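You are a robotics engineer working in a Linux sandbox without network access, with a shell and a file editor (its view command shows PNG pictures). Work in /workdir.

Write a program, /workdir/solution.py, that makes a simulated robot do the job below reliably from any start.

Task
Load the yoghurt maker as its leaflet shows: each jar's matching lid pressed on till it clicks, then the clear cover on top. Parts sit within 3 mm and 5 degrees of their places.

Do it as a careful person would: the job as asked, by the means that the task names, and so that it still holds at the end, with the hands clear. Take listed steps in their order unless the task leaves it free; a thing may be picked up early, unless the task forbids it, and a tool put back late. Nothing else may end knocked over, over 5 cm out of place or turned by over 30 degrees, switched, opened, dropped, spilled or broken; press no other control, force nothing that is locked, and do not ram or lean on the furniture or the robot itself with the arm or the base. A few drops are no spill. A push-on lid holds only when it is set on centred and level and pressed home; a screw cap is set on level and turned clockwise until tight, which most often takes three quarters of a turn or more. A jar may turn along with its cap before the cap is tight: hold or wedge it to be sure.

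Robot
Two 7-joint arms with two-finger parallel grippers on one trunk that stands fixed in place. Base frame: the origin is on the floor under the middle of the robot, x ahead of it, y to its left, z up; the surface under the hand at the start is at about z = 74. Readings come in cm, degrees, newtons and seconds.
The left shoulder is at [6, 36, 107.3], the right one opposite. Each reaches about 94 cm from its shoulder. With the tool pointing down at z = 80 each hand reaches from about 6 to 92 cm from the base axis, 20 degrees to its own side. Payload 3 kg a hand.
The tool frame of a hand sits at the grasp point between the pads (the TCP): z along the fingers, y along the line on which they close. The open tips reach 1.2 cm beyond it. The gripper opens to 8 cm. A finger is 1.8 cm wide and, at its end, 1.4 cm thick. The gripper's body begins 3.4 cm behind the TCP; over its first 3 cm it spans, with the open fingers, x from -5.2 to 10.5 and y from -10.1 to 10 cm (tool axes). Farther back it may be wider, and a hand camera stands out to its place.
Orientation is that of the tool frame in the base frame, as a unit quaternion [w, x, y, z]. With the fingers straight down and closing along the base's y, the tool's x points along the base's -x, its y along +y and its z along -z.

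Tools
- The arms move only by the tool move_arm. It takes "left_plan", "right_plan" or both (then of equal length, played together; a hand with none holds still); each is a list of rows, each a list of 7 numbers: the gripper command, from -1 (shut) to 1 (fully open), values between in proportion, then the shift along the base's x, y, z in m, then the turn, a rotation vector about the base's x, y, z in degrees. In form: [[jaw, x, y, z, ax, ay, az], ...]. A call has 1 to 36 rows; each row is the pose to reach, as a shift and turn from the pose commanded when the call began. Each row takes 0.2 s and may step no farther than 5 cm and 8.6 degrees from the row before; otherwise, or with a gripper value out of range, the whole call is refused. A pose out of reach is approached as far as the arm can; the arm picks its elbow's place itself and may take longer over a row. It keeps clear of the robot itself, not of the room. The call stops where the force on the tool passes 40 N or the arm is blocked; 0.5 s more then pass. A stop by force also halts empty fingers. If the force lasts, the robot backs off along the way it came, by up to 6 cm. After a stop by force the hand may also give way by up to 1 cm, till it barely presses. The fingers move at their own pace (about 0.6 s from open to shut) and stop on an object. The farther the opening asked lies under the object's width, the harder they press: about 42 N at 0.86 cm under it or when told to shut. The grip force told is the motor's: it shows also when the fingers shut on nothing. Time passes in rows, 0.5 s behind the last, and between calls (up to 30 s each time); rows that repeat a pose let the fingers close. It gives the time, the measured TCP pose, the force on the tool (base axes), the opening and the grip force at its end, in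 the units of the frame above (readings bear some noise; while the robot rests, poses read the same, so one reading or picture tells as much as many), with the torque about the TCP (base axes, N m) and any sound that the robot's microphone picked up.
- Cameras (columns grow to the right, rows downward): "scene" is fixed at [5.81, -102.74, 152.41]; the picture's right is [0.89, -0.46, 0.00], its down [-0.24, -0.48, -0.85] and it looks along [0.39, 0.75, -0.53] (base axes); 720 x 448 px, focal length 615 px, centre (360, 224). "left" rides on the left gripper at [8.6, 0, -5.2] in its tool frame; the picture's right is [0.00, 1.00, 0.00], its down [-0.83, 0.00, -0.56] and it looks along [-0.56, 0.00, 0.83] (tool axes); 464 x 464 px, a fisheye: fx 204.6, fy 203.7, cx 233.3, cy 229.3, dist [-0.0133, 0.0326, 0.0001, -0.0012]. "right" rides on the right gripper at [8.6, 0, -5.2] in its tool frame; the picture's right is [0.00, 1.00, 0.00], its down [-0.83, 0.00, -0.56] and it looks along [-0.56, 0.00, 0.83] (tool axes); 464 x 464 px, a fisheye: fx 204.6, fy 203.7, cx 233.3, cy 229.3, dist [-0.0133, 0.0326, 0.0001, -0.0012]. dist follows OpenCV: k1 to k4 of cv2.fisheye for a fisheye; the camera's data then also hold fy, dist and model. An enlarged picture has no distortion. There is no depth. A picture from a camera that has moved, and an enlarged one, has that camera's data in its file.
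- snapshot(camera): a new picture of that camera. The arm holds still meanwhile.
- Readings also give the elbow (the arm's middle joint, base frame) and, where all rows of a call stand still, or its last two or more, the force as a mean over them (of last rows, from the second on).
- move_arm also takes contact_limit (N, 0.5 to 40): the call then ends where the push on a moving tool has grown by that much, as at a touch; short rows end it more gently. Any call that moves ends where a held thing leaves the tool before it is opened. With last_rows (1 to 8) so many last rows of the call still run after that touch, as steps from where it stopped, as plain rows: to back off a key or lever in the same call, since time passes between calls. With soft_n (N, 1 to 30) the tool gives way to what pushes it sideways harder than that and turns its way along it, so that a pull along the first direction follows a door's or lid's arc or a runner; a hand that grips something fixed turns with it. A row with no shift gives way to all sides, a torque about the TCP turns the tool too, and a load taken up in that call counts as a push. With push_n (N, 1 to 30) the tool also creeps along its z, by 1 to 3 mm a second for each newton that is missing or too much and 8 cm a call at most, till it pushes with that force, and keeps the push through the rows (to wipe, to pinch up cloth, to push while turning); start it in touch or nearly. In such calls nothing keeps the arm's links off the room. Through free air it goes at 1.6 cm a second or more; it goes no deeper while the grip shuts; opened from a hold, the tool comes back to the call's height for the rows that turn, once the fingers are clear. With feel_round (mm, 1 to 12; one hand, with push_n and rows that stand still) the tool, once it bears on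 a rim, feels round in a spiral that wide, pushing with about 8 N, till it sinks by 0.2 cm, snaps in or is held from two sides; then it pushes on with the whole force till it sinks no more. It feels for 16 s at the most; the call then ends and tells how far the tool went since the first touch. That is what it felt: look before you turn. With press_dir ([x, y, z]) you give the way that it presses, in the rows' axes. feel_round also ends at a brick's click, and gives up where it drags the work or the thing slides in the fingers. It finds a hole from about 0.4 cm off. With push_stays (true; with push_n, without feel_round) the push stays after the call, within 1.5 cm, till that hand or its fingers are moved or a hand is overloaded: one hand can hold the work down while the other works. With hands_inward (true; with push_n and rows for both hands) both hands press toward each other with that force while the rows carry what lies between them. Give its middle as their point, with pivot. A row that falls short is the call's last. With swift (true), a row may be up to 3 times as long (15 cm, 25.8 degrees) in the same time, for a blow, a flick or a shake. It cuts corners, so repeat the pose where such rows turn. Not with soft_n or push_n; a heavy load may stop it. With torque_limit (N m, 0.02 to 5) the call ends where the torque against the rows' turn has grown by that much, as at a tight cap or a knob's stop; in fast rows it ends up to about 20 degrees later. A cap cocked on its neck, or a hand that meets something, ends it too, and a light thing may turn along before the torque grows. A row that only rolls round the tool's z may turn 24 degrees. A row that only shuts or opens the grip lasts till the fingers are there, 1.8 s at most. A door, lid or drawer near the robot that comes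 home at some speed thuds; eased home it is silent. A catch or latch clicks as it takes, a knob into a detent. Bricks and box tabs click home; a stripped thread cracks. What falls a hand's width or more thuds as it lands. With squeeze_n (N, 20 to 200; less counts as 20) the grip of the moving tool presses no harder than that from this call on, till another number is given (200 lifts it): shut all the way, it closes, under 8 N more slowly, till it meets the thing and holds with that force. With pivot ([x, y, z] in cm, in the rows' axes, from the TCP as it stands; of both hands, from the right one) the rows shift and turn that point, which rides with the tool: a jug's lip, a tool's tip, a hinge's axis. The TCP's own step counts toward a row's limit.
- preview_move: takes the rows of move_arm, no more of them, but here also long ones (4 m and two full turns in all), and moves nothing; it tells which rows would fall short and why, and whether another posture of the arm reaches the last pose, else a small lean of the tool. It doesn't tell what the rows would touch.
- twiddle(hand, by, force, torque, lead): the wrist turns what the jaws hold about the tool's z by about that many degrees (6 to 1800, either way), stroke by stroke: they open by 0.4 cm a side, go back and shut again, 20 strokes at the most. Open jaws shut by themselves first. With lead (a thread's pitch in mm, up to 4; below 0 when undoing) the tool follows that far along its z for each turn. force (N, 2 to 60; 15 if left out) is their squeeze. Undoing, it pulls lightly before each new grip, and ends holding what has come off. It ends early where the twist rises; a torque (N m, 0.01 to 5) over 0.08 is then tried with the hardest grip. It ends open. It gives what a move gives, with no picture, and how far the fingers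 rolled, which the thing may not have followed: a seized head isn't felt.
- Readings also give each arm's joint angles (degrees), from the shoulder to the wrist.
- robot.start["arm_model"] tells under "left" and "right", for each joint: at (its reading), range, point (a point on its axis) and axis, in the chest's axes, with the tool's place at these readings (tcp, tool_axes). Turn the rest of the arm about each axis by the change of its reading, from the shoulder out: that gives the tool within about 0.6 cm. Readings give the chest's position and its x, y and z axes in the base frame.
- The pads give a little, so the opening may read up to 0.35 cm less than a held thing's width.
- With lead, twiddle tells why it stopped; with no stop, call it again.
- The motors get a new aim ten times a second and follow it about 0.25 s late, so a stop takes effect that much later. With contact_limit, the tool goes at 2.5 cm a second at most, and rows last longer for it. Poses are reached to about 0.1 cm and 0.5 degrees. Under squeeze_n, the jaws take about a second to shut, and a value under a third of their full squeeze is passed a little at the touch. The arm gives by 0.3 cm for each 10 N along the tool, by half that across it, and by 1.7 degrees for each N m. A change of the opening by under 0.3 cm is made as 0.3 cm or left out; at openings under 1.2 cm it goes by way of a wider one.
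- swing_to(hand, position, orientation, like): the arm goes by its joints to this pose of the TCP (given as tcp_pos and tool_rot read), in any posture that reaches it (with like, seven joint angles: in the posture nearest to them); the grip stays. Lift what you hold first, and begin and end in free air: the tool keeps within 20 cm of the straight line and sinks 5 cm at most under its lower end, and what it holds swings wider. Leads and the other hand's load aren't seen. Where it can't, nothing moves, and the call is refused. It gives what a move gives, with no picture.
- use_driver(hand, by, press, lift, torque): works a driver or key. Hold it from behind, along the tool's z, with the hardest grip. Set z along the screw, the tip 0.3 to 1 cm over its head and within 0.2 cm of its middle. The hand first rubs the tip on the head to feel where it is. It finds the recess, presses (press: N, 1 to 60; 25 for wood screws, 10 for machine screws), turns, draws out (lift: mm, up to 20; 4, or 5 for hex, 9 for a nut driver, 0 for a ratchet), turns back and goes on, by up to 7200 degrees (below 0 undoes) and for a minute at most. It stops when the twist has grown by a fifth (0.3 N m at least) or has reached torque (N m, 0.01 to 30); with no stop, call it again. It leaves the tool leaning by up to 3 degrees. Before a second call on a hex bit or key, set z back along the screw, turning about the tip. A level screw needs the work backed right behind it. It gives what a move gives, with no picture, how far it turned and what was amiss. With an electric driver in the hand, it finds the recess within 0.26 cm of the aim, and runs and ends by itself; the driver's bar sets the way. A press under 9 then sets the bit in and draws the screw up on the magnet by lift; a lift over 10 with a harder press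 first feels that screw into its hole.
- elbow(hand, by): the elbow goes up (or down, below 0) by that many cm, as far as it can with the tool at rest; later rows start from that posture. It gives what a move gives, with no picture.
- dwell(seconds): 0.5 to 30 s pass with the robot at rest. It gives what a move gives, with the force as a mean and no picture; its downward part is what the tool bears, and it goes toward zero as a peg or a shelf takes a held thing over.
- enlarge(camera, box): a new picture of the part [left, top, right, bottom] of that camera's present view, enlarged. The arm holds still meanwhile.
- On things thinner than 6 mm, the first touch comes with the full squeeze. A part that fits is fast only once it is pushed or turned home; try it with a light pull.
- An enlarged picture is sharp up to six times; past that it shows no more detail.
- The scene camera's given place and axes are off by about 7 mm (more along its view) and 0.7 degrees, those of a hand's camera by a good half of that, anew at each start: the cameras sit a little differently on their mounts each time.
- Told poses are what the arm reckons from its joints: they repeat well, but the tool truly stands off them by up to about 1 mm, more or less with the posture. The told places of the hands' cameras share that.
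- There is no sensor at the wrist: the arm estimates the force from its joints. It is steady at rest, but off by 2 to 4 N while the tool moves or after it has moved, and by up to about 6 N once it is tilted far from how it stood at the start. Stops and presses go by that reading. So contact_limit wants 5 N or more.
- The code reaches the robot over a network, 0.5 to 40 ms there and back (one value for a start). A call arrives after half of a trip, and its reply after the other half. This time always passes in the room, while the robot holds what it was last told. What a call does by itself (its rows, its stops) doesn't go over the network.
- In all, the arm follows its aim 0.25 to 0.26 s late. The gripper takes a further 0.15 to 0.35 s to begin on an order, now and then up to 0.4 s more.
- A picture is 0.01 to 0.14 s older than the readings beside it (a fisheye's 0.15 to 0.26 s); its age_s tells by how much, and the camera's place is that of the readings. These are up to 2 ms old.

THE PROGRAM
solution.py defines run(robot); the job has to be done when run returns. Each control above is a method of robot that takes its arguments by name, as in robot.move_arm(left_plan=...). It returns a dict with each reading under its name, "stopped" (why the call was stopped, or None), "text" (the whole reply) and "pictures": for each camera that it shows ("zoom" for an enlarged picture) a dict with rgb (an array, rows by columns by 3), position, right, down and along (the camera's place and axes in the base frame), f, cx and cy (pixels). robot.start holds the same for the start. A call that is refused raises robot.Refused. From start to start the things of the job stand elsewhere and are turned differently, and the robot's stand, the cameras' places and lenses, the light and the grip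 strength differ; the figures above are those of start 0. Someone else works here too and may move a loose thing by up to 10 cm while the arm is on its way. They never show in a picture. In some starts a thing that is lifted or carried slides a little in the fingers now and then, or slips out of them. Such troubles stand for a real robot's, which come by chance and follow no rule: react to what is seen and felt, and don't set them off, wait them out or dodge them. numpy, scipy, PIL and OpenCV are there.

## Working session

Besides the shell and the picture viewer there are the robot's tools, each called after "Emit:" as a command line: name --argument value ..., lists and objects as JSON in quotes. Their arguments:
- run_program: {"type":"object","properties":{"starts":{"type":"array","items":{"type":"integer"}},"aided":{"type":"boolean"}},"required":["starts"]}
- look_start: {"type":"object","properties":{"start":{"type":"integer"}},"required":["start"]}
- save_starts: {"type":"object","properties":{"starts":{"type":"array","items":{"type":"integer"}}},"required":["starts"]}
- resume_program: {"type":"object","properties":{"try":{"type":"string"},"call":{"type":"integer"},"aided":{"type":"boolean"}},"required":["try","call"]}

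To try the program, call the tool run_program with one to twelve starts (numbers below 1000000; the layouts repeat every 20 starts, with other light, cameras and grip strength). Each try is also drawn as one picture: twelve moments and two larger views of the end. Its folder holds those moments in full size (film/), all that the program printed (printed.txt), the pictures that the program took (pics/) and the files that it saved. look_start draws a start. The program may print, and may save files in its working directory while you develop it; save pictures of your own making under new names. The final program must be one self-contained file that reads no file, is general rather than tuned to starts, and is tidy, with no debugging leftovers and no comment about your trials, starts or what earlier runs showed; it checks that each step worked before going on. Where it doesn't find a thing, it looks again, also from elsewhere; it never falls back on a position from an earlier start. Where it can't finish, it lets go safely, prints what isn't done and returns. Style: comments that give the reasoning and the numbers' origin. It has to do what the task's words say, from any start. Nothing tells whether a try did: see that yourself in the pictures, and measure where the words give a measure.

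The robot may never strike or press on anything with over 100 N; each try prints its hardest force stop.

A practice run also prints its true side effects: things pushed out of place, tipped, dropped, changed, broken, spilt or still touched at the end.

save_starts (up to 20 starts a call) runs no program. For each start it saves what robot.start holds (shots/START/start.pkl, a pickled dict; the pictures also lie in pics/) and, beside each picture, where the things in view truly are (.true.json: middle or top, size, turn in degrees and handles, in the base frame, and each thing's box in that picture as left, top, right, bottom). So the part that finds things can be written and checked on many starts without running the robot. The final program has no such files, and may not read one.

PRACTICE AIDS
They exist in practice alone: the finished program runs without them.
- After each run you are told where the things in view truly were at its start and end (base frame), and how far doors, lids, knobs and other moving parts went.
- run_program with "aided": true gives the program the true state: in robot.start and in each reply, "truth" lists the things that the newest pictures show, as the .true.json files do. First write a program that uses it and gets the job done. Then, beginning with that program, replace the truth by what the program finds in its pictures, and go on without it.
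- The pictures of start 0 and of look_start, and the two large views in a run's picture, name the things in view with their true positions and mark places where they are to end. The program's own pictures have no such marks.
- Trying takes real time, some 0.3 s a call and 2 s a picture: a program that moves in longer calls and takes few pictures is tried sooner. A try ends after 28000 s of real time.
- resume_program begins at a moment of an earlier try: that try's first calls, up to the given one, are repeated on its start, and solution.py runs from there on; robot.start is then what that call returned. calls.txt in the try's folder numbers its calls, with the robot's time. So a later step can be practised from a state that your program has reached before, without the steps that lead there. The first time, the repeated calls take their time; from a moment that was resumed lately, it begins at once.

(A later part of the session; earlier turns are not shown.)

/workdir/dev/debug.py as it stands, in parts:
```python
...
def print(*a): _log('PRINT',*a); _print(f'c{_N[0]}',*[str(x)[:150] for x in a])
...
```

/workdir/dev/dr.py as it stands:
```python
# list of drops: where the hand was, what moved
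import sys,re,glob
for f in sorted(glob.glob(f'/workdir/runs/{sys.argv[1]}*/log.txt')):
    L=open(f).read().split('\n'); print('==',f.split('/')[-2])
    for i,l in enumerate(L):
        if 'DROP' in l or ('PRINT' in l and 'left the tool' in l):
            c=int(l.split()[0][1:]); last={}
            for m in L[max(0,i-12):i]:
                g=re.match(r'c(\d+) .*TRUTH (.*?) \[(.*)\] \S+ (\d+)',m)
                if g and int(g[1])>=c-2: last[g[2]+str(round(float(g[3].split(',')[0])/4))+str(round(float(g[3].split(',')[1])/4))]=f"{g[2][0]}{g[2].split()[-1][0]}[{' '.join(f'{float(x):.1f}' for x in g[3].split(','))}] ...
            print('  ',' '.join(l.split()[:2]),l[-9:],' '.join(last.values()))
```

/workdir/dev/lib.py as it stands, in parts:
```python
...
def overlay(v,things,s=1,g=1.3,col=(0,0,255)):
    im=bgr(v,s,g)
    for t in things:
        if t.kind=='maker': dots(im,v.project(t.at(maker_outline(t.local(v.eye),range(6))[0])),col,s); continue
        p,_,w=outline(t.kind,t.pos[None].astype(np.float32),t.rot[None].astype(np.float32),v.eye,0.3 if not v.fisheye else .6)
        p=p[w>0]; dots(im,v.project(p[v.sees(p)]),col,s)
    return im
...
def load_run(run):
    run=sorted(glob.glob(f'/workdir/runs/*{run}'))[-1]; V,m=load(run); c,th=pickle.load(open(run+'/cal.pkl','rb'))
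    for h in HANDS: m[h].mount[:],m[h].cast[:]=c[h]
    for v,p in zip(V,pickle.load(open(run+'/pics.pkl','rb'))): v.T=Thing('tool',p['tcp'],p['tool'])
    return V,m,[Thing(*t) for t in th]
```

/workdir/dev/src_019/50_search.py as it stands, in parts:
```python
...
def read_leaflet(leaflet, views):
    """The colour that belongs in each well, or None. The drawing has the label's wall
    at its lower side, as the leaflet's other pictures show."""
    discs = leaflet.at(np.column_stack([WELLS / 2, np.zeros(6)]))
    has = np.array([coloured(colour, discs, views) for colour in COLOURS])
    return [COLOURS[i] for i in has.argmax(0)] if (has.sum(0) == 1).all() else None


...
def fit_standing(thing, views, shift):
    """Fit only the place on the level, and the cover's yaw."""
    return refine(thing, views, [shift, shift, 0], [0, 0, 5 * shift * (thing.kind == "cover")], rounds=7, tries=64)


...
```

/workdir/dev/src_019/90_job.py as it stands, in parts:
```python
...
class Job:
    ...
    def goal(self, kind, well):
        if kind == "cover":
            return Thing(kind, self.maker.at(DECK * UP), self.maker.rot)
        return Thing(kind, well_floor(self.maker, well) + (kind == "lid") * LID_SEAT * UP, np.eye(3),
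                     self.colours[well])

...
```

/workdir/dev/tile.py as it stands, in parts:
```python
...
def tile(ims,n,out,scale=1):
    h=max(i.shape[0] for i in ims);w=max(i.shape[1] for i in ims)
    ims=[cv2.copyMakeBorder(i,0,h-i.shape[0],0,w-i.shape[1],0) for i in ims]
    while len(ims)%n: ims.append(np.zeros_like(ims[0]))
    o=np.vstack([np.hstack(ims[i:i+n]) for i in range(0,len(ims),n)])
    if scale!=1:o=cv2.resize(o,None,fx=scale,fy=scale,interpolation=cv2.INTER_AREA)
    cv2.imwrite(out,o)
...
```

```bash
cd /workdir && sed -n 198,208p runs/019_start104/log.txt | cut -c1-220; cat > dev/t40.py <<'E'
from lib import *
ims=[]
for run,p in (('019_start104',98),('019_start101',98),('019_start101',50),('019_start114',61),('019_start114',84),('019_start105',67)):
    V,m,F=load_run(run); ims.append(cv2.resize(overlay(V[p],[F[0]],1),(464,464)))
cv2.imwrite('dev/a.png',tile(ims,3))
E
cat dev/tile.py; timeout 200 python3 dev/t40.py
```

```text
c439 p101 t613 fit_maker <maker [73.71 12.38 75.29] lean 0.0 yaw -82.2 s0.50>
c439 p101 t613   refine <cover [74.02 12.45 79.24] lean 2.8 yaw -83.1 s0.41> [73.68 12.37 86.34]
c442 p101 t620   untwist right [ 21. -27. -21. 132.  -9.  74.   5.] [ -2. -25.  -0. 132.   0.  73.  -3.] [ 0.01 -0.01 -0.02]
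c443 p101 t620 confirmed <carry left cover [73.68 12.37 86.24] [-13.   3.   1.] -> [73.71 12.38 86.29] [-12.  -0.   0.] c0.1>
c449 p103 t626   refine <cover [74.18 12.75 75.2 ] lean 0.0 yaw -82.3 s0.15> [74.18 12.75 82.3 ]
c449 p103 t626   standing <cover [74.18 12.75 75.2 ] lean 0.0 yaw -82.3 s0.15>
c449 p103 t626   refine <cover [73.82 12.47 79.17] lean 1.1 yaw -82.3 s0.55> [73.67 12.48 86.27]
c449 p103 t626 look_closely <cover [73.82 12.47 79.17] lean 1.1 yaw -82.3 s0.55>
c450 p103 t626 confirmed <carry left cover [73.68 12.48 86.17] [-22.   1.   0.] -> [73.71 12.38 86.29] [-22.  -0.   0.] c0.0>
c454 p104 t631   refine <cover [73.79 12.5  79.17] lean 1.1 yaw -81.9 s0.51> [73.65 12.51 86.27]
c454 p104 t631   standing <cover [73.79 12.5  79.17] lean 1.1 yaw -81.9 s0.51>
import pickle,cv2,numpy as np,sys
def tile(ims,n,out,scale=1):
    h=max(i.shape[0] for i in ims);w=max(i.shape[1] for i in ims)
    ims=[cv2.copyMakeBorder(i,0,h-i.shape[0],0,w-i.shape[1],0) for i in ims]
    while len(ims)%n: ims.append(np.zeros_like(ims[0]))
    o=np.vstack([np.hstack(ims[i:i+n]) for i in range(0,len(ims),n)])
    if scale!=1:o=cv2.resize(o,None,fx=scale,fy=scale,interpolation=cv2.INTER_AREA)
    cv2.imwrite(out,o)
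if __name__=='__main__':
    P=pickle.load(open(sys.argv[1],'rb')); idx=eval(sys.argv[2])
    tile([P[i]['rgb'][:,:,::-1].copy() for i in idx],int(sys.argv[3]),sys.argv[4],float(sys.argv[5]) if len(sys.argv)>5 else 1)Traceback (most recent call last):
  File "/workdir/dev/t40.py", line 5, in <module>
    cv2.imwrite('dev/a.png',tile(ims,3))
                            ~~~~^^^^^^^
TypeError: tile() missing 1 required positional argument: 'out'
```

View /workdir/dev/a.png

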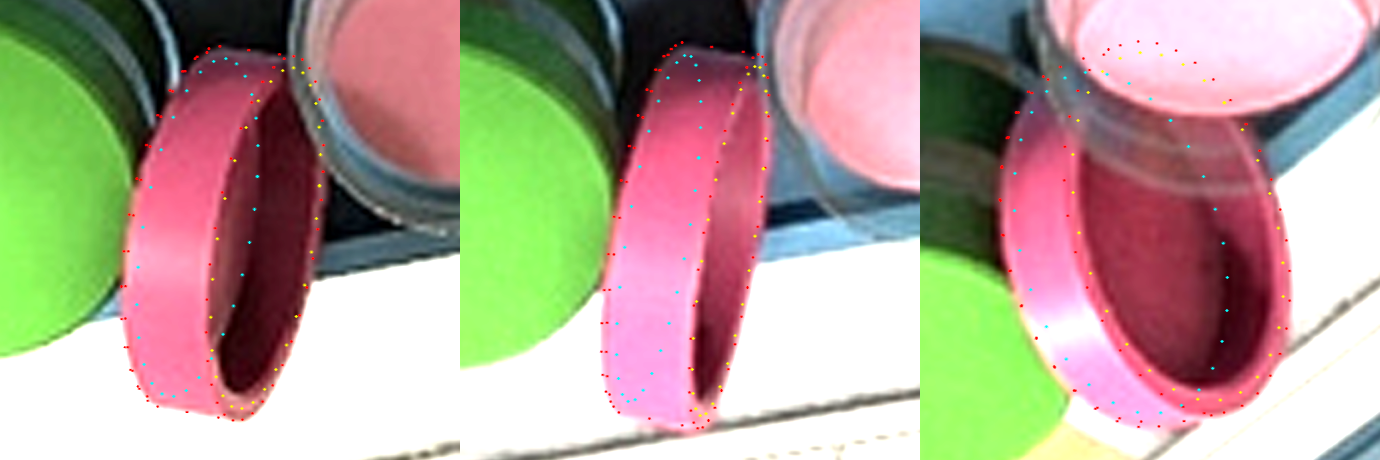

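```bash
cd /workdir && sed -i "s#cv2.imwrite('dev/a.png',tile(ims,3))#tile(ims,3,'dev/a.png')#" dev/t40.py && timeout 200 python3 dev/t40.py
```

```text
(no output)
```

View /workdir/dev/a.png

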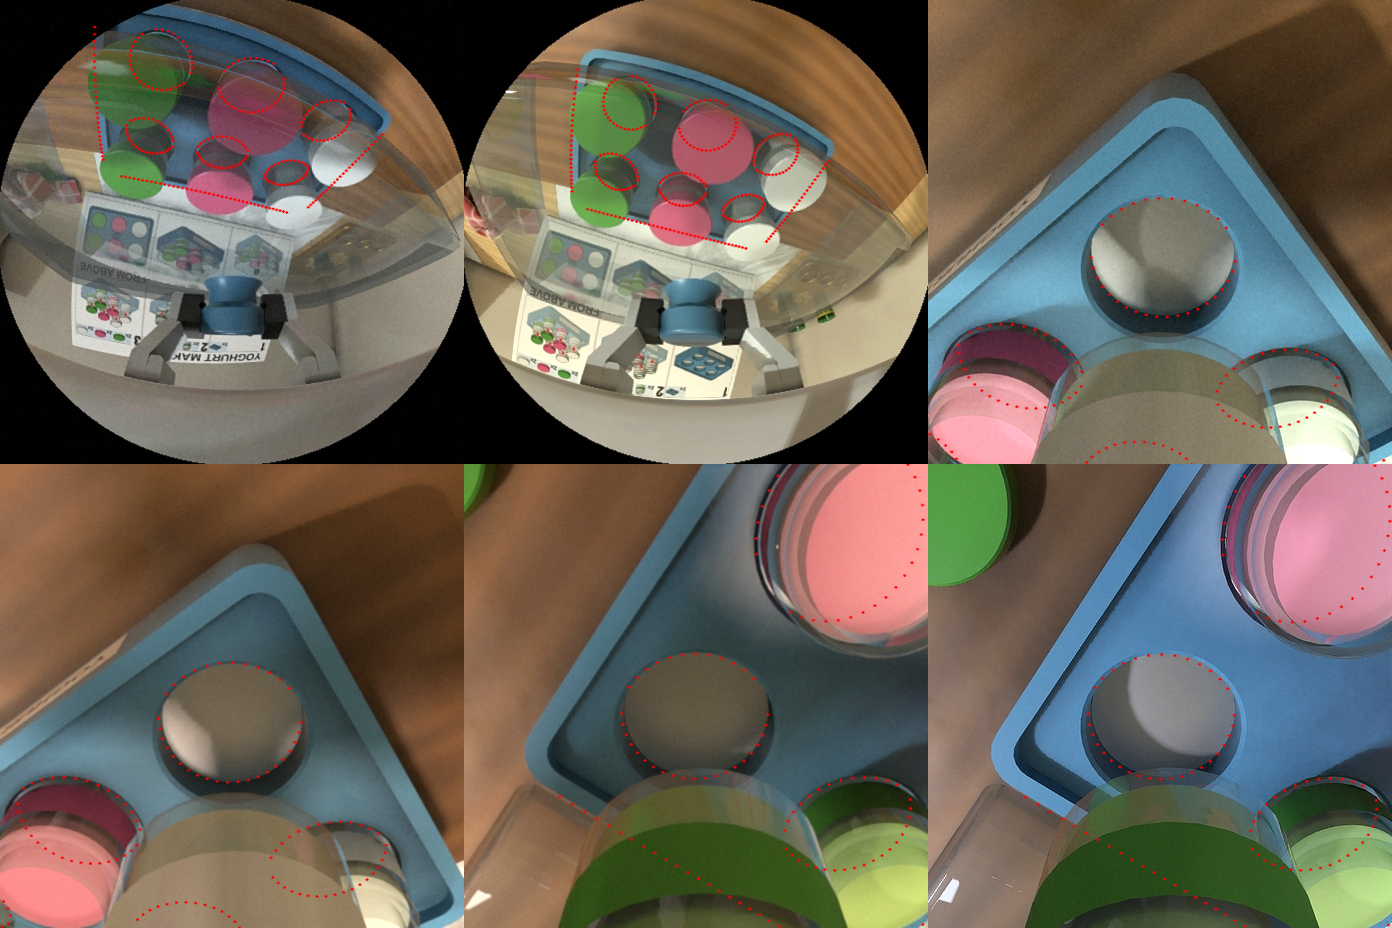

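```bash
cd /workdir && cat > dev/st.py <<'E'
# margins from logs
import sys,re,glob,numpy as np,collections
S=collections.defaultdict(list)
T=r'<([a-z ]+) \[([^\]]*)\] lean ([\d.]+) yaw (\S+) s([-\d.]+)>'
vec=lambda s:np.array(s.split(),float)
for pre in sys.argv[1:]:
  for f in sorted(glob.glob(f'/workdir/runs/{pre}*/log.txt')):
    run=f.split('/')[-2][4:]; L=open(f).read().split('\n'); held=None; last=''
    for i,l in enumerate(L):
        w=l.split()
        if len(w)<4: continue
        m=re.findall(T,l); tag=f'{run[5:]}:{w[0]}'; k=m[0][0].replace('pink ','').replace('green ','') if m else ''
        if w[3]=='take': held=m[0]; S['gap '+k.split()[-1]].append((float(l.split('gap ')[1].split()[0]),tag))
        if w[3]=='measure':
            S['measure '+k].append((float(m[0][4]),tag)); S['slide '+k.split()[-1]].append((np.linalg.norm(vec(m[0][1])-vec(held[1])),tag)); S['swivel '+k.split()[-1]].append((abs(float(m[0][2])-float(held[2])),tag))
        if w[3]=='look_closely': S['look '+k].append((float(m[0][4]),tag))
        if w[3]=='aim': goal=vec(m[0][1])
        if w[3]=='lower' and last=='aim': S['down '+k.split()[-1]].append((vec(m[0][1])[2]-goal[2],tag))
        if w[3]=='standing' and 'look_closely' not in ''.join(L[i+1:i+3]): S[f'after {last} '+k].append((float(m[0][4]),tag))
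        if w[3]=='refine' and last=='fit_maker': S['cover check'].append((float(m[0][4]),tag)); S['cover lean'].append((float(m[0][2]),tag)); S['cover knob z'].append((float(l.split()[-1].strip(']') or l.split()[-2])-goal[2]-7.1,tag))
        if w[3] in('find_board','find_leaflet','find_cover') and m: S[w[3]].append((float(m[0][4]),tag))
        if w[3]=='take_stock':
            for x in m: S['stock '+x[0].replace('pink ','').replace('green ','')].append((float(x[4]),tag))
        if w[3] in('take','measure','aim','lower','confirmed','fit_maker','press'): last=w[3]
for k,v in sorted(S.items()):
    v.sort(); print(f'{k:34s} n{len(v):3d} low',' '.join(f'{a:.2f}({t})' for a,t in v[:2]),f'med {v[len(v)//2][0]:.2f} high',' '.join(f'{a:.2f}({t})' for a,t in v[-2:]))
E
python3 dev/st.py 016 019
```

```text
after confirmed cover              n 27 low 0.44(101:c421) 0.47(12:c492) med 0.56 high 0.64(114:c567) 0.66(7:c429)
after confirmed jar                n105 low 0.02(109:c131) 0.02(6:c71) med 0.67 high 0.75(105:c219) 0.75(6:c208)
after confirmed lid                n186 low 0.55(118:c437) 0.57(0:c361) med 0.71 high 0.80(16:c251) 0.80(3:c271)
after confirmed white jar          n 59 low 0.04(118:c101) 0.09(111:c153) med 0.65 high 0.76(12:c281) 0.76(6:c255)
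after confirmed white lid          n 93 low 0.42(118:c505) 0.50(8:c386) med 0.69 high 0.86(0:c221) 0.86(16:c317)
after lower lid                    n 96 low 0.57(118:c434) 0.57(16:c360) med 0.68 high 0.77(6:c291) 0.78(12:c382)
after lower seated jar             n 96 low 0.53(103:c114) 0.54(118:c304) med 0.67 high 0.76(105:c282) 0.77(18:c256)
after lower white lid              n 48 low 0.45(118:c502) 0.50(112:c432) med 0.61 high 0.74(111:c306) 0.75(12:c412)
after lower white seated jar       n 48 low 0.56(118:c181) 0.57(118:c231) med 0.68 high 0.77(105:c257) 0.78(10:c84)
after measure seated jar           n 98 low 0.31(3:c404) 0.40(12:c467) med 0.58 high 0.68(15:c222) 0.69(6:c285)
after measure white seated jar     n 48 low 0.41(118:c495) 0.48(18:c416) med 0.62 high 0.72(111:c299) 0.74(6:c338)
cover check                        n 26 low 0.35(6:c478) 0.41(104:c439) med 0.51 high 0.56(107:c466) 0.57(6:c508)
cover knob z                       n 26 low -0.26(113:c515) -0.19(101:c439) med -0.10 high -0.04(118:c539) -0.03(6:c478)
cover lean                         n 26 low 0.40(3:c527) 0.50(18:c526) med 1.00 high 2.80(104:c439) 2.90(6:c478)
down cover                         n 26 low -0.19(101:c431) -0.18(17:c488) med -0.13 high -0.07(103:c488) -0.04(3:c518)
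down jar                           n144 low -0.11(112:c178) -0.10(17:c84) med -0.02 high 0.17(118:c301) 0.17(12:c290)
down lid                           n145 low -0.11(7:c382) -0.10(111:c362) med 0.04 high 0.17(112:c429) 0.76(18:c444)
find_board                         n 24 low 0.41(114:c59) 0.42(17:c61) med 0.47 high 0.52(10:c58) 0.57(18:c61)
find_cover                         n 39 low 0.57(102:c57) 0.57(17:c61) med 0.61 high 0.65(10:c58) 0.66(15:c57)
find_leaflet                       n 24 low 0.41(19:c61) 0.74(114:c59) med 0.82 high 0.85(12:c58) 0.85(15:c57)
gap cover                          n 27 low 2.70(15:c412) 2.71(8:c404) med 2.73 high 2.75(109:c552) 2.75(10:c411)
gap jar                            n157 low 5.07(7:c197) 5.08(107:c201) med 5.17 high 5.22(7:c125) 5.22(7:c150)
gap lid                            n145 low 5.42(111:c379) 5.42(3:c479) med 5.48 high 5.53(19:c342) 5.53(6:c431)
look cover                         n 27 low 0.52(6:c487) 0.55(104:c449) med 0.69 high 0.79(15:c406) 0.80(3:c505)
look jar                           n105 low 0.53(118:c263) 0.55(118:c238) med 0.66 high 0.72(6:c158) 0.73(105:c214)
look lid                           n 97 low 0.62(112:c350) 0.63(113:c325) med 0.71 high 0.76(16:c247) 0.77(3:c473)
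look white jar                     n 59 low 0.52(12:c137) 0.53(118:c213) med 0.63 high 0.72(12:c277) 0.74(111:c213)
look white lid                     n 48 low 0.62(104:c283) 0.62(113:c357) med 0.70 high 0.78(10:c215) 0.79(105:c391)
measure cover                      n 26 low 0.47(17:c483) 0.54(113:c502) med 0.62 high 0.70(104:c459) 0.72(12:c497)
measure jar                        n 98 low 0.55(3:c100) 0.55(3:c148) med 0.63 high 0.71(105:c224) 0.71(15:c125)
measure lid                        n 99 low 0.57(114:c411) 0.60(0:c351) med 0.71 high 0.83(3:c482) 0.84(16:c382)
measure white jar                  n 54 low 0.47(102:c128) 0.52(3:c218) med 0.59 high 0.82(7:c200) 0.83(112:c273)
measure white lid                  n 48 low 0.55(109:c362) 0.55(114:c444) med 0.65 high 0.76(3:c372) 0.79(15:c385)
slide cover                        n 26 low 0.06(102:c422) 0.06(109:c555) med 0.12 high 0.19(101:c426) 0.39(112:c520)
slide jar                          n152 low 0.01(15:c197) 0.02(114:c227) med 0.08 high 0.29(118:c296) 0.46(112:c273)
slide lid                          n147 low 0.01(112:c424) 0.02(15:c385) med 0.09 high 0.32(17:c324) 0.33(7:c404)
stock cover                        n 39 low 0.57(102:c57) 0.57(17:c61) med 0.61 high 0.65(10:c58) 0.66(15:c57)
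stock jar                          n134 low 0.40(19:c61) 0.44(109:c214) med 0.56 high 0.62(8:c59) 0.65(16:c59)
stock lid                          n145 low 0.58(16:c59) 0.59(17:c202) med 0.77 high 0.86(18:c61) 0.86(8:c59)
stock white jar                    n 67 low 0.33(103:c89) 0.38(109:c90) med 0.51 high 0.62(111:c204) 0.62(16:c59)
stock white lid                    n 72 low 0.68(118:c153) 0.69(114:c59) med 0.78 high 0.86(18:c131) 0.86(6:c123)
swivel cover                       n 26 low 0.00(105:c496) 0.00(15:c415) med 0.20 high 0.80(6:c496) 1.00(104:c459)
swivel jar                         n152 low 0.00(101:c177) 0.00(102:c103) med 0.20 high 1.80(118:c273) 4.40(112:c273)
swivel lid                         n147 low 0.00(0:c257) 0.00(101:c264) med 0.20 high 3.10(18:c445) 3.30(18:c447)
```

```bash
cd /workdir && python3 dev/dr.py 018 | grep -i "lid\|flip\|==" | cut -c1-150; python3 dev/dr.py 017 | grep -i " lid" | cut -c1-150
```

```text
== 018_start41
   c491 p117 white lid wl[66.8 2.2 82.0]t107
   c662 p154  pink lid wl[51.8 1.7 78.0]t90 pl[56.7 -3.8 75.8]t180 wl[50.8 8.5 78.0]t90
== 018_start42
   c517 p121 white lid wl[57.6 -9.3 75.8]t0
   c628 p146  pink lid pl[63.0 2.2 81.9]t90
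== 018_start44
   c372 p88 white lid wl[54.0 24.1 75.8]t0
   c507 p119 white lid wl[69.0 19.2 83.3]t0
== 018_start45
   c415 p98  pink lid pl[49.4 -0.3 75.8]t0
   c551 p130 white lid wl[19.9 -11.0 5.8]t13
== 018_start46
   c71 p17 DROP flip gl[66.4 -24.9 80.5]t110 gl[66.4 -27.4 75.8]t180
== 018_start49
   c572 p134  pink lid pl[47.4 -5.3 75.8]t180
== 018_start51
   c631 p149  pink lid pl[61.5 0.1 75.8]t0
== 018_start53
   c77 p17 DROP flip gl[40.0 2.2 80.5]t110 gl[37.5 2.2 75.8]t180
   c496 p114 green lid gl[37.3 6.2 75.8]t180
   c651 p149 white lid wl[42.9 3.7 75.8]t180 gl[36.8 4.5 78.0]t90 gl[18.5 -3.3 5.2]t180
== 018_start54
   c74 p17 DROP flip wl[43.4 -6.3 75.8]t180
   c561 p132  pink lid pl[57.3 11.0 82.0]t90
== 018_start55
   c389 p95 green lid gl[72.9 -13.5 78.1]t105 gl[73.5 -14.5 75.8]t180
   c534 p128  pink lid pl[59.1 -16.6 75.8]t0
   c702 p167 white lid wl[64.6 -12.3 75.8]t180
   c486 p117  pink lid pl[74.6 3.2 82.1]t105
   c423 p101 green lid gl[62.2 0.0 83.3]t0
   c569 p136 green lid gl[54.7 -0.1 83.3]t0
   c365 p91 green lid gl[67.8 1.4 83.3]t0
```

```bash
cd /workdir && grep -l "left the tool" runs/*/log.txt runs/*/printed.txt runs/*/calls.txt 2>/dev/null | sed 's#/[a-z]*.txt##' | sort -u | while read r; do echo "== $r"; grep -B3 "reply.*left the tool" $r/log.txt 2>/dev/null| grep "take \|left the" | cut -c1-130; done; grep -B8 -A14 "^c444" runs/016_start18/log.txt | cut -c1-210
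```

```text
== runs/016_start12
c74 p19 t100 take <hold <white jar [-0.03  0.    4.19] lean 180.0 yaw 180.0 s0.63> gap 5.18 F39.1>
c76 p19 t104   reply move_arm stopped in row 6 (left hand): the held thing left the tool; the commanded pose is now the  []
== runs/016_start18
c77 p19 t103 take <hold <white jar [-0.04 -0.    4.21] lean 179.9 yaw -170.1 s0.67> gap 5.19 F38.3>
c78 p19 t105   reply move_arm stopped in row 5 (left hand): the held thing left the tool; the commanded pose is now the  []
== runs/016_start8
c404 p97 t523 take <hold <cover [ 3.28 -0.01  6.53] lean 154.9 yaw 53.0 s0.65> gap 2.71 F37.7>
c405 p97 t525   reply move_arm stopped in row 4 (left hand): the held thing left the tool; the commanded pose is now the  []
== runs/017_start25
c467 p117 t583 take <hold <green jar [-0.01 -0.01  4.26] lean 179.7 yaw 160.2 s0.66> gap 5.14 F38.9>
c468 p117 t584   reply move_arm stopped in row 4 (left hand): the held thing left the tool; the commanded pose is now the  []
== runs/018_start45
c227 p55 t308 take <hold <pink jar [0.02 0.01 4.16] lean 179.7 yaw 119.7 s0.67> gap 5.13 F27.5>
c228 p55 t309   reply move_arm stopped in row 5 (left hand): the held thing left the tool; the commanded pose is now the  []
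== runs/018_start49
c232 p55 t319 take <hold <white jar [-0.01  0.01  4.28] lean 179.9 yaw -140.1 s0.64> gap 5.16 F34.9>
c233 p55 t320   reply move_arm stopped in row 4 (right hand): the held thing left the tool; the commanded pose is now the []
== runs/019_start112
c75 p19 t115 take <hold <pink jar [0.34 0.   4.23] lean 174.6 yaw 130.0 s0.66> gap 5.19 F26.7>
c76 p19 t116   reply move_arm stopped in row 4 (left hand): the held thing left the tool; the commanded pose is now the  []
== runs/019_start114
c101 p25 t137 take <hold <white jar [0.32 0.01 4.15] lean 174.8 yaw -160.0 s0.61> gap 5.21 F32.3>
c102 p25 t138   reply move_arm stopped in row 4 (left hand): the held thing left the tool; the commanded pose is now the  []
c274 p66 t374 take <hold <green jar [-0.35 -0.01  4.23] lean 175.2 yaw 169.6 s0.64> gap 5.11 F32.0>
c275 p66 t376   reply move_arm stopped in row 4 (left hand): the held thing left the tool; the commanded pose is now the  []
c437 p102 t582   TRUTH pink jar lid [38.80, 11.30, 88.30] -87.00 0
c438 p102 t584   TRUTH pink jar lid [49.80, 12.50, 88.30] -117.00 0
c439 p103 t584 measure None <pink lid [0.07 0.08 1.63] lean 179.7 yaw 169.4 s0.67> <pink lid [49.78 12.59 87.56] lean 0.5 yaw -29.1 s0.67> 5.44
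c440 p103 t584   TRUTH pink jar lid [49.70, 12.50, 88.30] -117.00 0
c440 p104 t584   standing <pink seated jar [49.72 12.56 77.42] lean 0.0 yaw 0.0 s0.63>
c440 p104 t584 aim <pink lid [49.72 12.56 82.52] lean 0.0 yaw 0.0 s0.00>
c442 p104 t586   TRUTH pink jar lid [49.60, 12.50, 85.30] -117.00 0
c443 p104 t587   TRUTH pink jar lid [49.70, 12.50, 85.20] -117.00 0
c444 p104 t590   reply move_arm stopped in row 12 (left hand): the force on the tool changed by as much as was asked; the  []
c444 p104 t590   TRUTH pink jar lid [49.70, 12.40, 84.00] -118.00 3
c444 p104 t590 lower None <pink lid [49.78 12.52 83.28] lean 0.5 yaw -29.1 s0.67> [49.79 12.42 84.91] 5.44
c445 p105 t590 measure None <pink lid [0.14 0.08 1.57] lean 176.8 yaw 169.2 s0.72> <pink lid [49.73 12.57 83.34] lean 3.3 yaw -29.0 s0.72> 5.44
c446 p105 t592   TRUTH pink jar lid [49.70, 12.40, 88.40] -118.00 3
c447 p106 t592 measure None <pink lid [0.09 0.1  1.64] lean 176.6 yaw 169.4 s0.66> <pink lid [49.77 12.55 87.63] lean 3.4 yaw -29.1 s0.66> 5.44
c448 p107 t592   standing <pink seated jar [49.71 12.56 77.42] lean 0.0 yaw 0.0 s0.67>
c448 p107 t592 aim <pink lid [49.71 12.56 82.52] lean 0.0 yaw 0.0 s0.00>
c451 p107 t599   reply move_arm stopped in row 18 (left hand): the force on the tool changed by as much as was asked; the  []
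c451 p107 t599   TRUTH pink jar lid [49.70, 12.50, 83.30] -117.00 0
c451 p107 t599 lower None <pink lid [49.78 12.55 82.53] lean 0.1 yaw -29.1 s0.66> [49.72 12.49 84.17] 5.44
c452 p107 t600   TRUTH pink jar lid [49.60, 12.50, 83.30] -117.00 0
c454 p108 t601   standing <pink lid [49.71 12.53 82.52] lean 0.0 yaw 0.0 s0.62>
c455 p108 t601 confirmed <carry left pink lid [49.71 12.56 84.02] [-40.  -0.   0.] -> [49.71 12.56 84.02] [-40.  -0.   0.] c0.0>
c457 p109 t603   standing <pink lid [49.72 12.48 82.52] lean 0.0 yaw 0.0 s0.63>
c460 p109 t611   reply move_arm stopped in row 19 (left hand): the force on the tool changed by as much as was asked; the  [heard: snap]
c460 p109 t611   TRUTH white yoghurt jar [49.80, 19.80, 80.50] -97.00 0
```

```bash
cd /workdir && for s in 41 53 46 54; do echo == $s; grep -A7 "lower None <[a-z]* lid .* lean [789][0-9]\.\|lower None <[a-z]* lid .* lean 10[0-9]\." runs/018_start$s/log.txt | grep "lower\|TRUTH.*lid\|confirmed" | cut -c1-150; done
```

```text
== 41
c605 p143 t930 lower None <white lid [53.86  0.67 77.96] lean 90.0 yaw 89.4 s0.65> [55.23  0.77 79.03] 5.42
c606 p143 t931   TRUTH white jar lid [54.40, 0.50, 78.00] -90.00 90
c611 p143 t940 confirmed <carry left white lid [48.22 18.22 76.7 ] [ 0. -0.  0.] -> [74.31 14.86 84.05] [-110.   -0.    0.] c1.3>
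c618 p145 t945 confirmed <carry left white lid [48.15 18.34 76.7 ] [ 0. -0.  0.] -> [74.31 14.86 84.05] [-110.   -0.    0.] c1.3>
c769 p180 t1195 lower None <pink lid [50.6  21.32 78.04] lean 89.8 yaw -90.3 s0.84> [49.83 21.38 78.31] 5.47
c770 p180 t1197   TRUTH pink jar lid [51.10, 21.10, 78.00] 89.00 90
c772 p180 t1199 confirmed <carry right green lid [ 57.94 -32.53  76.7 ] [20. -0.  0.] -> [69.33 -1.18 84.05] [-20.  -0.   0.] c0.7>
c780 p182 t1207 confirmed <carry right green lid [ 57.96 -32.51  76.7 ] [20. -0.  0.] -> [69.33 -1.18 84.05] [-20.  -0.   0.] c0.7>
== 53
c573 p132 t880 lower None <green lid [39.8   5.09 77.99] lean 90.3 yaw -89.8 s0.87> [39.08  5.24 78.38] 5.45
c574 p132 t881   TRUTH green jar lid [40.30, 5.60, 78.00] 90.00 90
c576 p132 t883 confirmed <carry right white lid [35.05 19.36 76.77] [60.  5.  0.] -> [62.05 15.06 84.11] [40.  5.  0.] c0.4>
c584 p134 t890 confirmed <carry right white lid [35.04 19.59 76.77] [60.  5.  0.] -> [62.05 15.06 84.11] [40.  5.  0.] c0.5>
== 46
c971 p216 t1499 lower None <green lid [59.82  0.51 77.87] lean 90.2 yaw -88.4 s0.92> [59.25  0.55 78.51] 5.41
c972 p216 t1500   TRUTH green jar lid [60.40, 0.70, 78.00] 90.00 90
c976 p216 t1506 confirmed <carry left green lid [61.48  0.54 78.59] [  0. -30.   0.] -> [74.11  2.34 84.23] [40. 60. -0.] c6.9>
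c984 p218 t1514 confirmed <carry left green lid [61.44  0.72 78.5 ] [  0. -29.  -0.] -> [74.11  2.34 84.23] [40. 60. -0.] c6.7>
== 54
c674 p158 t962 lower None <white lid [44.32 31.75 77.95] lean 90.2 yaw -0.0 s0.98> [44.35 32.33 78.46] 5.47
c675 p158 t964   TRUTH white jar lid [44.90, 31.00, 78.00] 177.00 90
c676 p158 t966   TRUTH white jar lid [45.00, 31.00, 78.00] 177.00 90
c677 p158 t966 confirmed <carry left white lid [42.17 17.49 76.7 ] [-40.  -0.   0.] -> [66.94 16.48 84.04] [40. -0.  0.] c0.7>
c684 p160 t973 confirmed <carry left white lid [42.1  17.49 76.7 ] [-40.  -0.   0.] -> [66.94 16.48 84.04] [40. -0.  0.] c0.8>
```

```bash
cd /workdir && awk '/^c572/,0' runs/018_start49/log.txt | grep "pink.*lid\|PRINT" | grep -v "take_stock\|standing" | cut -c1-150 | head -50
```

```text
c572 p134 t812 PRINT Looking again: DROP pink lid
c633 p148 t888 confirmed <carry left pink lid [47.54 -5.29 76.77] [-30.   5.   0.] -> [ 67.41 -10.05  84.08] [-40.   5.   0.] c0.4>
c640 p150 t896 look_closely <pink lid [47.57 -5.35 76.5 ] lean 180.0 yaw 0.0 s0.56>
c641 p150 t896 confirmed <carry left pink lid [47.62 -5.33 77.  ] [20. 35. -0.] -> [49.08 20.75 77.95] [  0. -55.   0.] c26.9>
c647 p151 t910   TRUTH pink jar lid [47.50, -5.40, 75.90] 29.00 180
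c647 p151 t910 take <hold <pink lid [ 0.33 -0.    0.41] lean 35.2 yaw -156.2 s0.56> gap 5.44 F35.3>
c648 p151 t912   TRUTH pink jar lid [47.50, -5.30, 88.00] 30.00 180
c649 p151 t916   TRUTH pink jar lid [47.90, 20.80, 89.40] 92.00 90
c650 p152 t916 measure None <pink lid [0.42 0.11 0.39] lean 35.1 yaw -156.3 s0.74> <pink lid [48.57 20.81 89.41] lean 89.8 yaw -91.0 s0.74> 5.44
c651 p152 t918   TRUTH pink jar lid [47.90, 20.80, 89.30] 92.00 90
c652 p152 t922   TRUTH pink jar lid [48.00, 20.70, 79.50] 92.00 90
c653 p152 t923   TRUTH pink jar lid [48.00, 20.60, 79.60] 92.00 90
c654 p152 t927   TRUTH pink jar lid [48.00, 20.70, 78.00] 91.00 90
c654 p152 t927 lower None <pink lid [48.56 20.74 77.92] lean 89.8 yaw -91.1 s0.74> [49.12 20.63 77.79] 5.44
c660 p152 t936 confirmed <carry right pink lid [ 41.78 -31.72  76.84] [ 40. -10.   0.] -> [67.29 -9.95 84.15] [-40. -10.   0.] c1.1>
c666 p154 t941 look_closely <pink lid [ 41.83 -31.61  75.2 ] lean 0.0 yaw 0.0 s0.72>
c667 p154 t941 confirmed <carry right pink lid [ 41.76 -31.67  76.84] [ 40. -10.   0.] -> [67.29 -9.95 84.15] [-40. -10.   0.] c1.1>
c673 p155 t952   TRUTH pink jar lid [41.80, -31.70, 75.90] -71.00 0
c673 p155 t952 take <hold <pink lid [-0.29  0.    1.57] lean 169.6 yaw -139.6 s0.72> gap 5.52 F35.1>
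c674 p155 t954   TRUTH pink jar lid [41.70, -31.80, 88.30] -71.00 1
c675 p155 t958   TRUTH pink jar lid [67.30, -10.00, 88.20] -151.00 0
c676 p156 t958 measure None <pink lid [-0.33 -0.06  1.73] lean 169.5 yaw -139.7 s0.71> <pink lid [ 67.29 -10.03  87.36] lean 0.6 yaw -79.7 s0.71> 5.52
c677 p157 t958 aim <pink lid [ 67.27 -10.13  82.51] lean 0.0 yaw 0.0 s0.00>
c678 p157 t959   TRUTH pink jar lid [67.20, -10.00, 88.30] -151.00 0
c679 p157 t961   TRUTH pink jar lid [67.30, -10.10, 85.30] -151.00 0
c680 p157 t962   TRUTH pink jar lid [67.30, -10.10, 85.40] -151.00 0
c681 p157 t966   TRUTH pink jar lid [67.40, -10.10, 83.30] -151.00 0
c681 p157 t966 lower None <pink lid [ 67.37 -10.11  82.48] lean 0.5 yaw -79.7 s0.71> [ 67.4  -10.07  84.24] 5.52
c682 p157 t968   TRUTH pink jar lid [67.30, -10.10, 83.30] -151.00 0
c685 p158 t969 confirmed <carry right pink lid [ 67.27 -10.13  84.01] [-40.  -0.   0.] -> [ 67.27 -10.13  84.01] [-40.  -0.   0.] c1.2>
c690 p159 t979   TRUTH pink jar lid [67.40, -10.10, 83.20] -151.00 0
c793 p180 t1125 confirmed <carry right pink lid [46.79 20.75 78.08] [180. -50.   0.] -> [59.86 -9.47 84.31] [-50.  40.   0.] c8.6>
c801 p182 t1136 look_closely <pink lid [48.52 20.75 77.92] lean 89.5 yaw 95.5 s0.75>
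c810 p182 t1136 PRINT Looking again: no part that is due can be gripped and brought to its place
c895 p204 t1239 PRINT Looking again: no lid that is due was found where it can be gripped
c987 p226 t1349 confirmed <carry right pink lid [46.89 20.68 78.24] [-1. 40.  0.] -> [59.71 -9.22 84.27] [130. -50.   0.] c15.1>
c993 p228 t1364 look_closely <pink lid [47.39 20.71 77.87] lean 90.0 yaw 89.6 s0.72>
c997 p228 t1372 confirmed <carry left pink lid [49.19 20.7  77.82] [ -1. -55.   0.] -> [59.96 -9.52 84.31] [-50.  35.  -0.] c6.0>
c1003 p229 t1384   TRUTH pink jar lid [48.00, 20.80, 78.00] 89.00 90
c1003 p229 t1384 take <hold <pink lid [ 1.13 -0.    1.39] lean 145.0 yaw 164.6 s0.72> gap 5.4 F35.0>
c1004 p229 t1385   TRUTH pink jar lid [48.00, 20.70, 89.50] 91.00 90
c1005 p229 t1390   TRUTH pink jar lid [59.80, -9.20, 88.00] -40.00 180
c1006 p230 t1390 measure None <pink lid [1.05 0.18 1.56] lean 145.6 yaw 164.3 s0.64> <pink lid [60.08 -9.39 87.32] lean 0.5 yaw -37.2 s0.64> 5.40
c1007 p231 t1390 aim <pink lid [59.98 -9.55 82.51] lean 0.0 yaw 0.0 s0.00>
c1008 p231 t1392   TRUTH pink jar lid [59.80, -9.40, 88.00] -40.00 180
c1009 p231 t1393   TRUTH pink jar lid [59.70, -9.40, 85.10] -40.00 180
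c1010 p231 t1394   TRUTH pink jar lid [59.70, -9.40, 85.20] -40.00 180
c1011 p231 t1398   TRUTH pink jar lid [59.70, -9.40, 84.30] -40.00 180
c1011 p231 t1398 lower None <pink lid [59.97 -9.58 83.6 ] lean 0.5 yaw -37.2 s0.64> [59.81 -9.68 85.48] 5.40
c1012 p232 t1398 measure None <pink lid [1.11 0.08 1.52] lean 145.6 yaw 164.3 s0.61> <pink lid [59.85 -9.6  83.6 ] lean 0.6 yaw -37.1 s0.61> 5.40
```

```bash
cd /workdir && cat dev/ed.py && cat > dev/t41.py <<'E'
# lid-in-place scores in survey close-ups: lidded against open jars
from lib import *
import re
for run in sorted(glob.glob('runs/018_*')):
    L=open(run+'/log.txt').read().split('\n'); V,m,F=load_run(run[5:]); 
    class J(Job):
        def __init__(s): s.maker=F[0]; s.colours=read_leaflet(F[2],V[:10])
    j=J(); n=0
    for l in L:
        if 'DROP' in l and 'lid' in l:
            p=int(l.split()[1][1:]); close=V[p+10:p+14]
            if len(close)<4 or close[0].fisheye: continue
            print(run[-2:],p,' '.join(f"{j.colours[w][0]}{(s:=fit_standing(j.goal('lid',w),close,.2)).score:.2f}/{fit_standing(replace(j.goal('jar',w),kind='seated jar'),close,.2).score:.2f}" for w in range(6)))
E
timeout 500 python3 dev/t41.py
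```

```text
def sub(p,a,b):
    s=open(p).read(); assert a in s,(p,a); open(p,'w').write(s.replace(a,b))
def between(p,a,b,new):
    s=open(p).read(); i=s.index(a); j=s.index(b,i) if b else len(s); open(p,'w').write(s[:i]+new+s[j:])
41 117 w0.27/0.61 w0.20/0.58 p0.25/0.58 p0.69/0.31 g0.19/0.41 g0.65/0.28
41 154 w0.20/0.61 w0.65/0.27 p0.27/0.58 p0.69/0.29 g0.28/0.60 g0.66/0.29
42 121 w0.29/0.62 w0.67/0.25 p0.28/0.63 p0.66/0.30 g0.28/0.64 g0.65/0.29
42 146 w0.61/0.21 w0.66/0.23 p0.20/0.49 p0.66/0.29 g0.25/0.56 g0.64/0.28
44 88 w0.24/0.58 w0.19/0.58 p0.26/0.56 p0.68/0.29 g0.27/0.57 g0.65/0.29
44 119 w0.56/0.22 w0.60/0.23 p0.62/0.26 p0.67/0.27 g0.28/0.56 g0.64/0.28
45 98 w0.30/0.60 w0.62/0.25 p0.27/0.58 p0.29/0.57 g0.31/0.57 g0.26/0.58
45 130 w0.30/0.60 w0.61/0.24 p0.27/0.59 p0.62/0.28 g0.31/0.57 g0.61/0.29
49 134 w0.31/0.64 w0.61/0.28 p0.25/0.62 p0.22/0.60 g0.26/0.62 g0.18/0.59
51 149 w0.25/0.62 w0.71/0.29 p0.30/0.64 p0.25/0.56 g0.24/0.63 g0.65/0.31
53 114 w0.30/0.59 w0.29/0.60 p0.23/0.61 p0.66/0.30 g0.33/0.59 g0.27/0.60
53 149 w0.30/0.62 w0.65/0.25 p0.21/0.62 p0.65/0.29 g0.34/0.62 g0.64/0.30
54 132 w0.21/0.58 w0.24/0.58 p0.21/0.54 p0.28/0.63 g0.33/0.65 g0.67/0.30
55 95 w0.29/0.58 w0.31/0.61 p0.26/0.58 p0.26/0.55 g0.15/0.54 g0.66/0.32
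55 128 w0.31/0.59 w0.31/0.60 p0.26/0.58 p0.64/0.31 g0.14/0.56 g0.67/0.30
55 167 w0.30/0.59 w0.61/0.22 p0.64/0.29 p0.64/0.31 g0.14/0.53 g0.66/0.30
```

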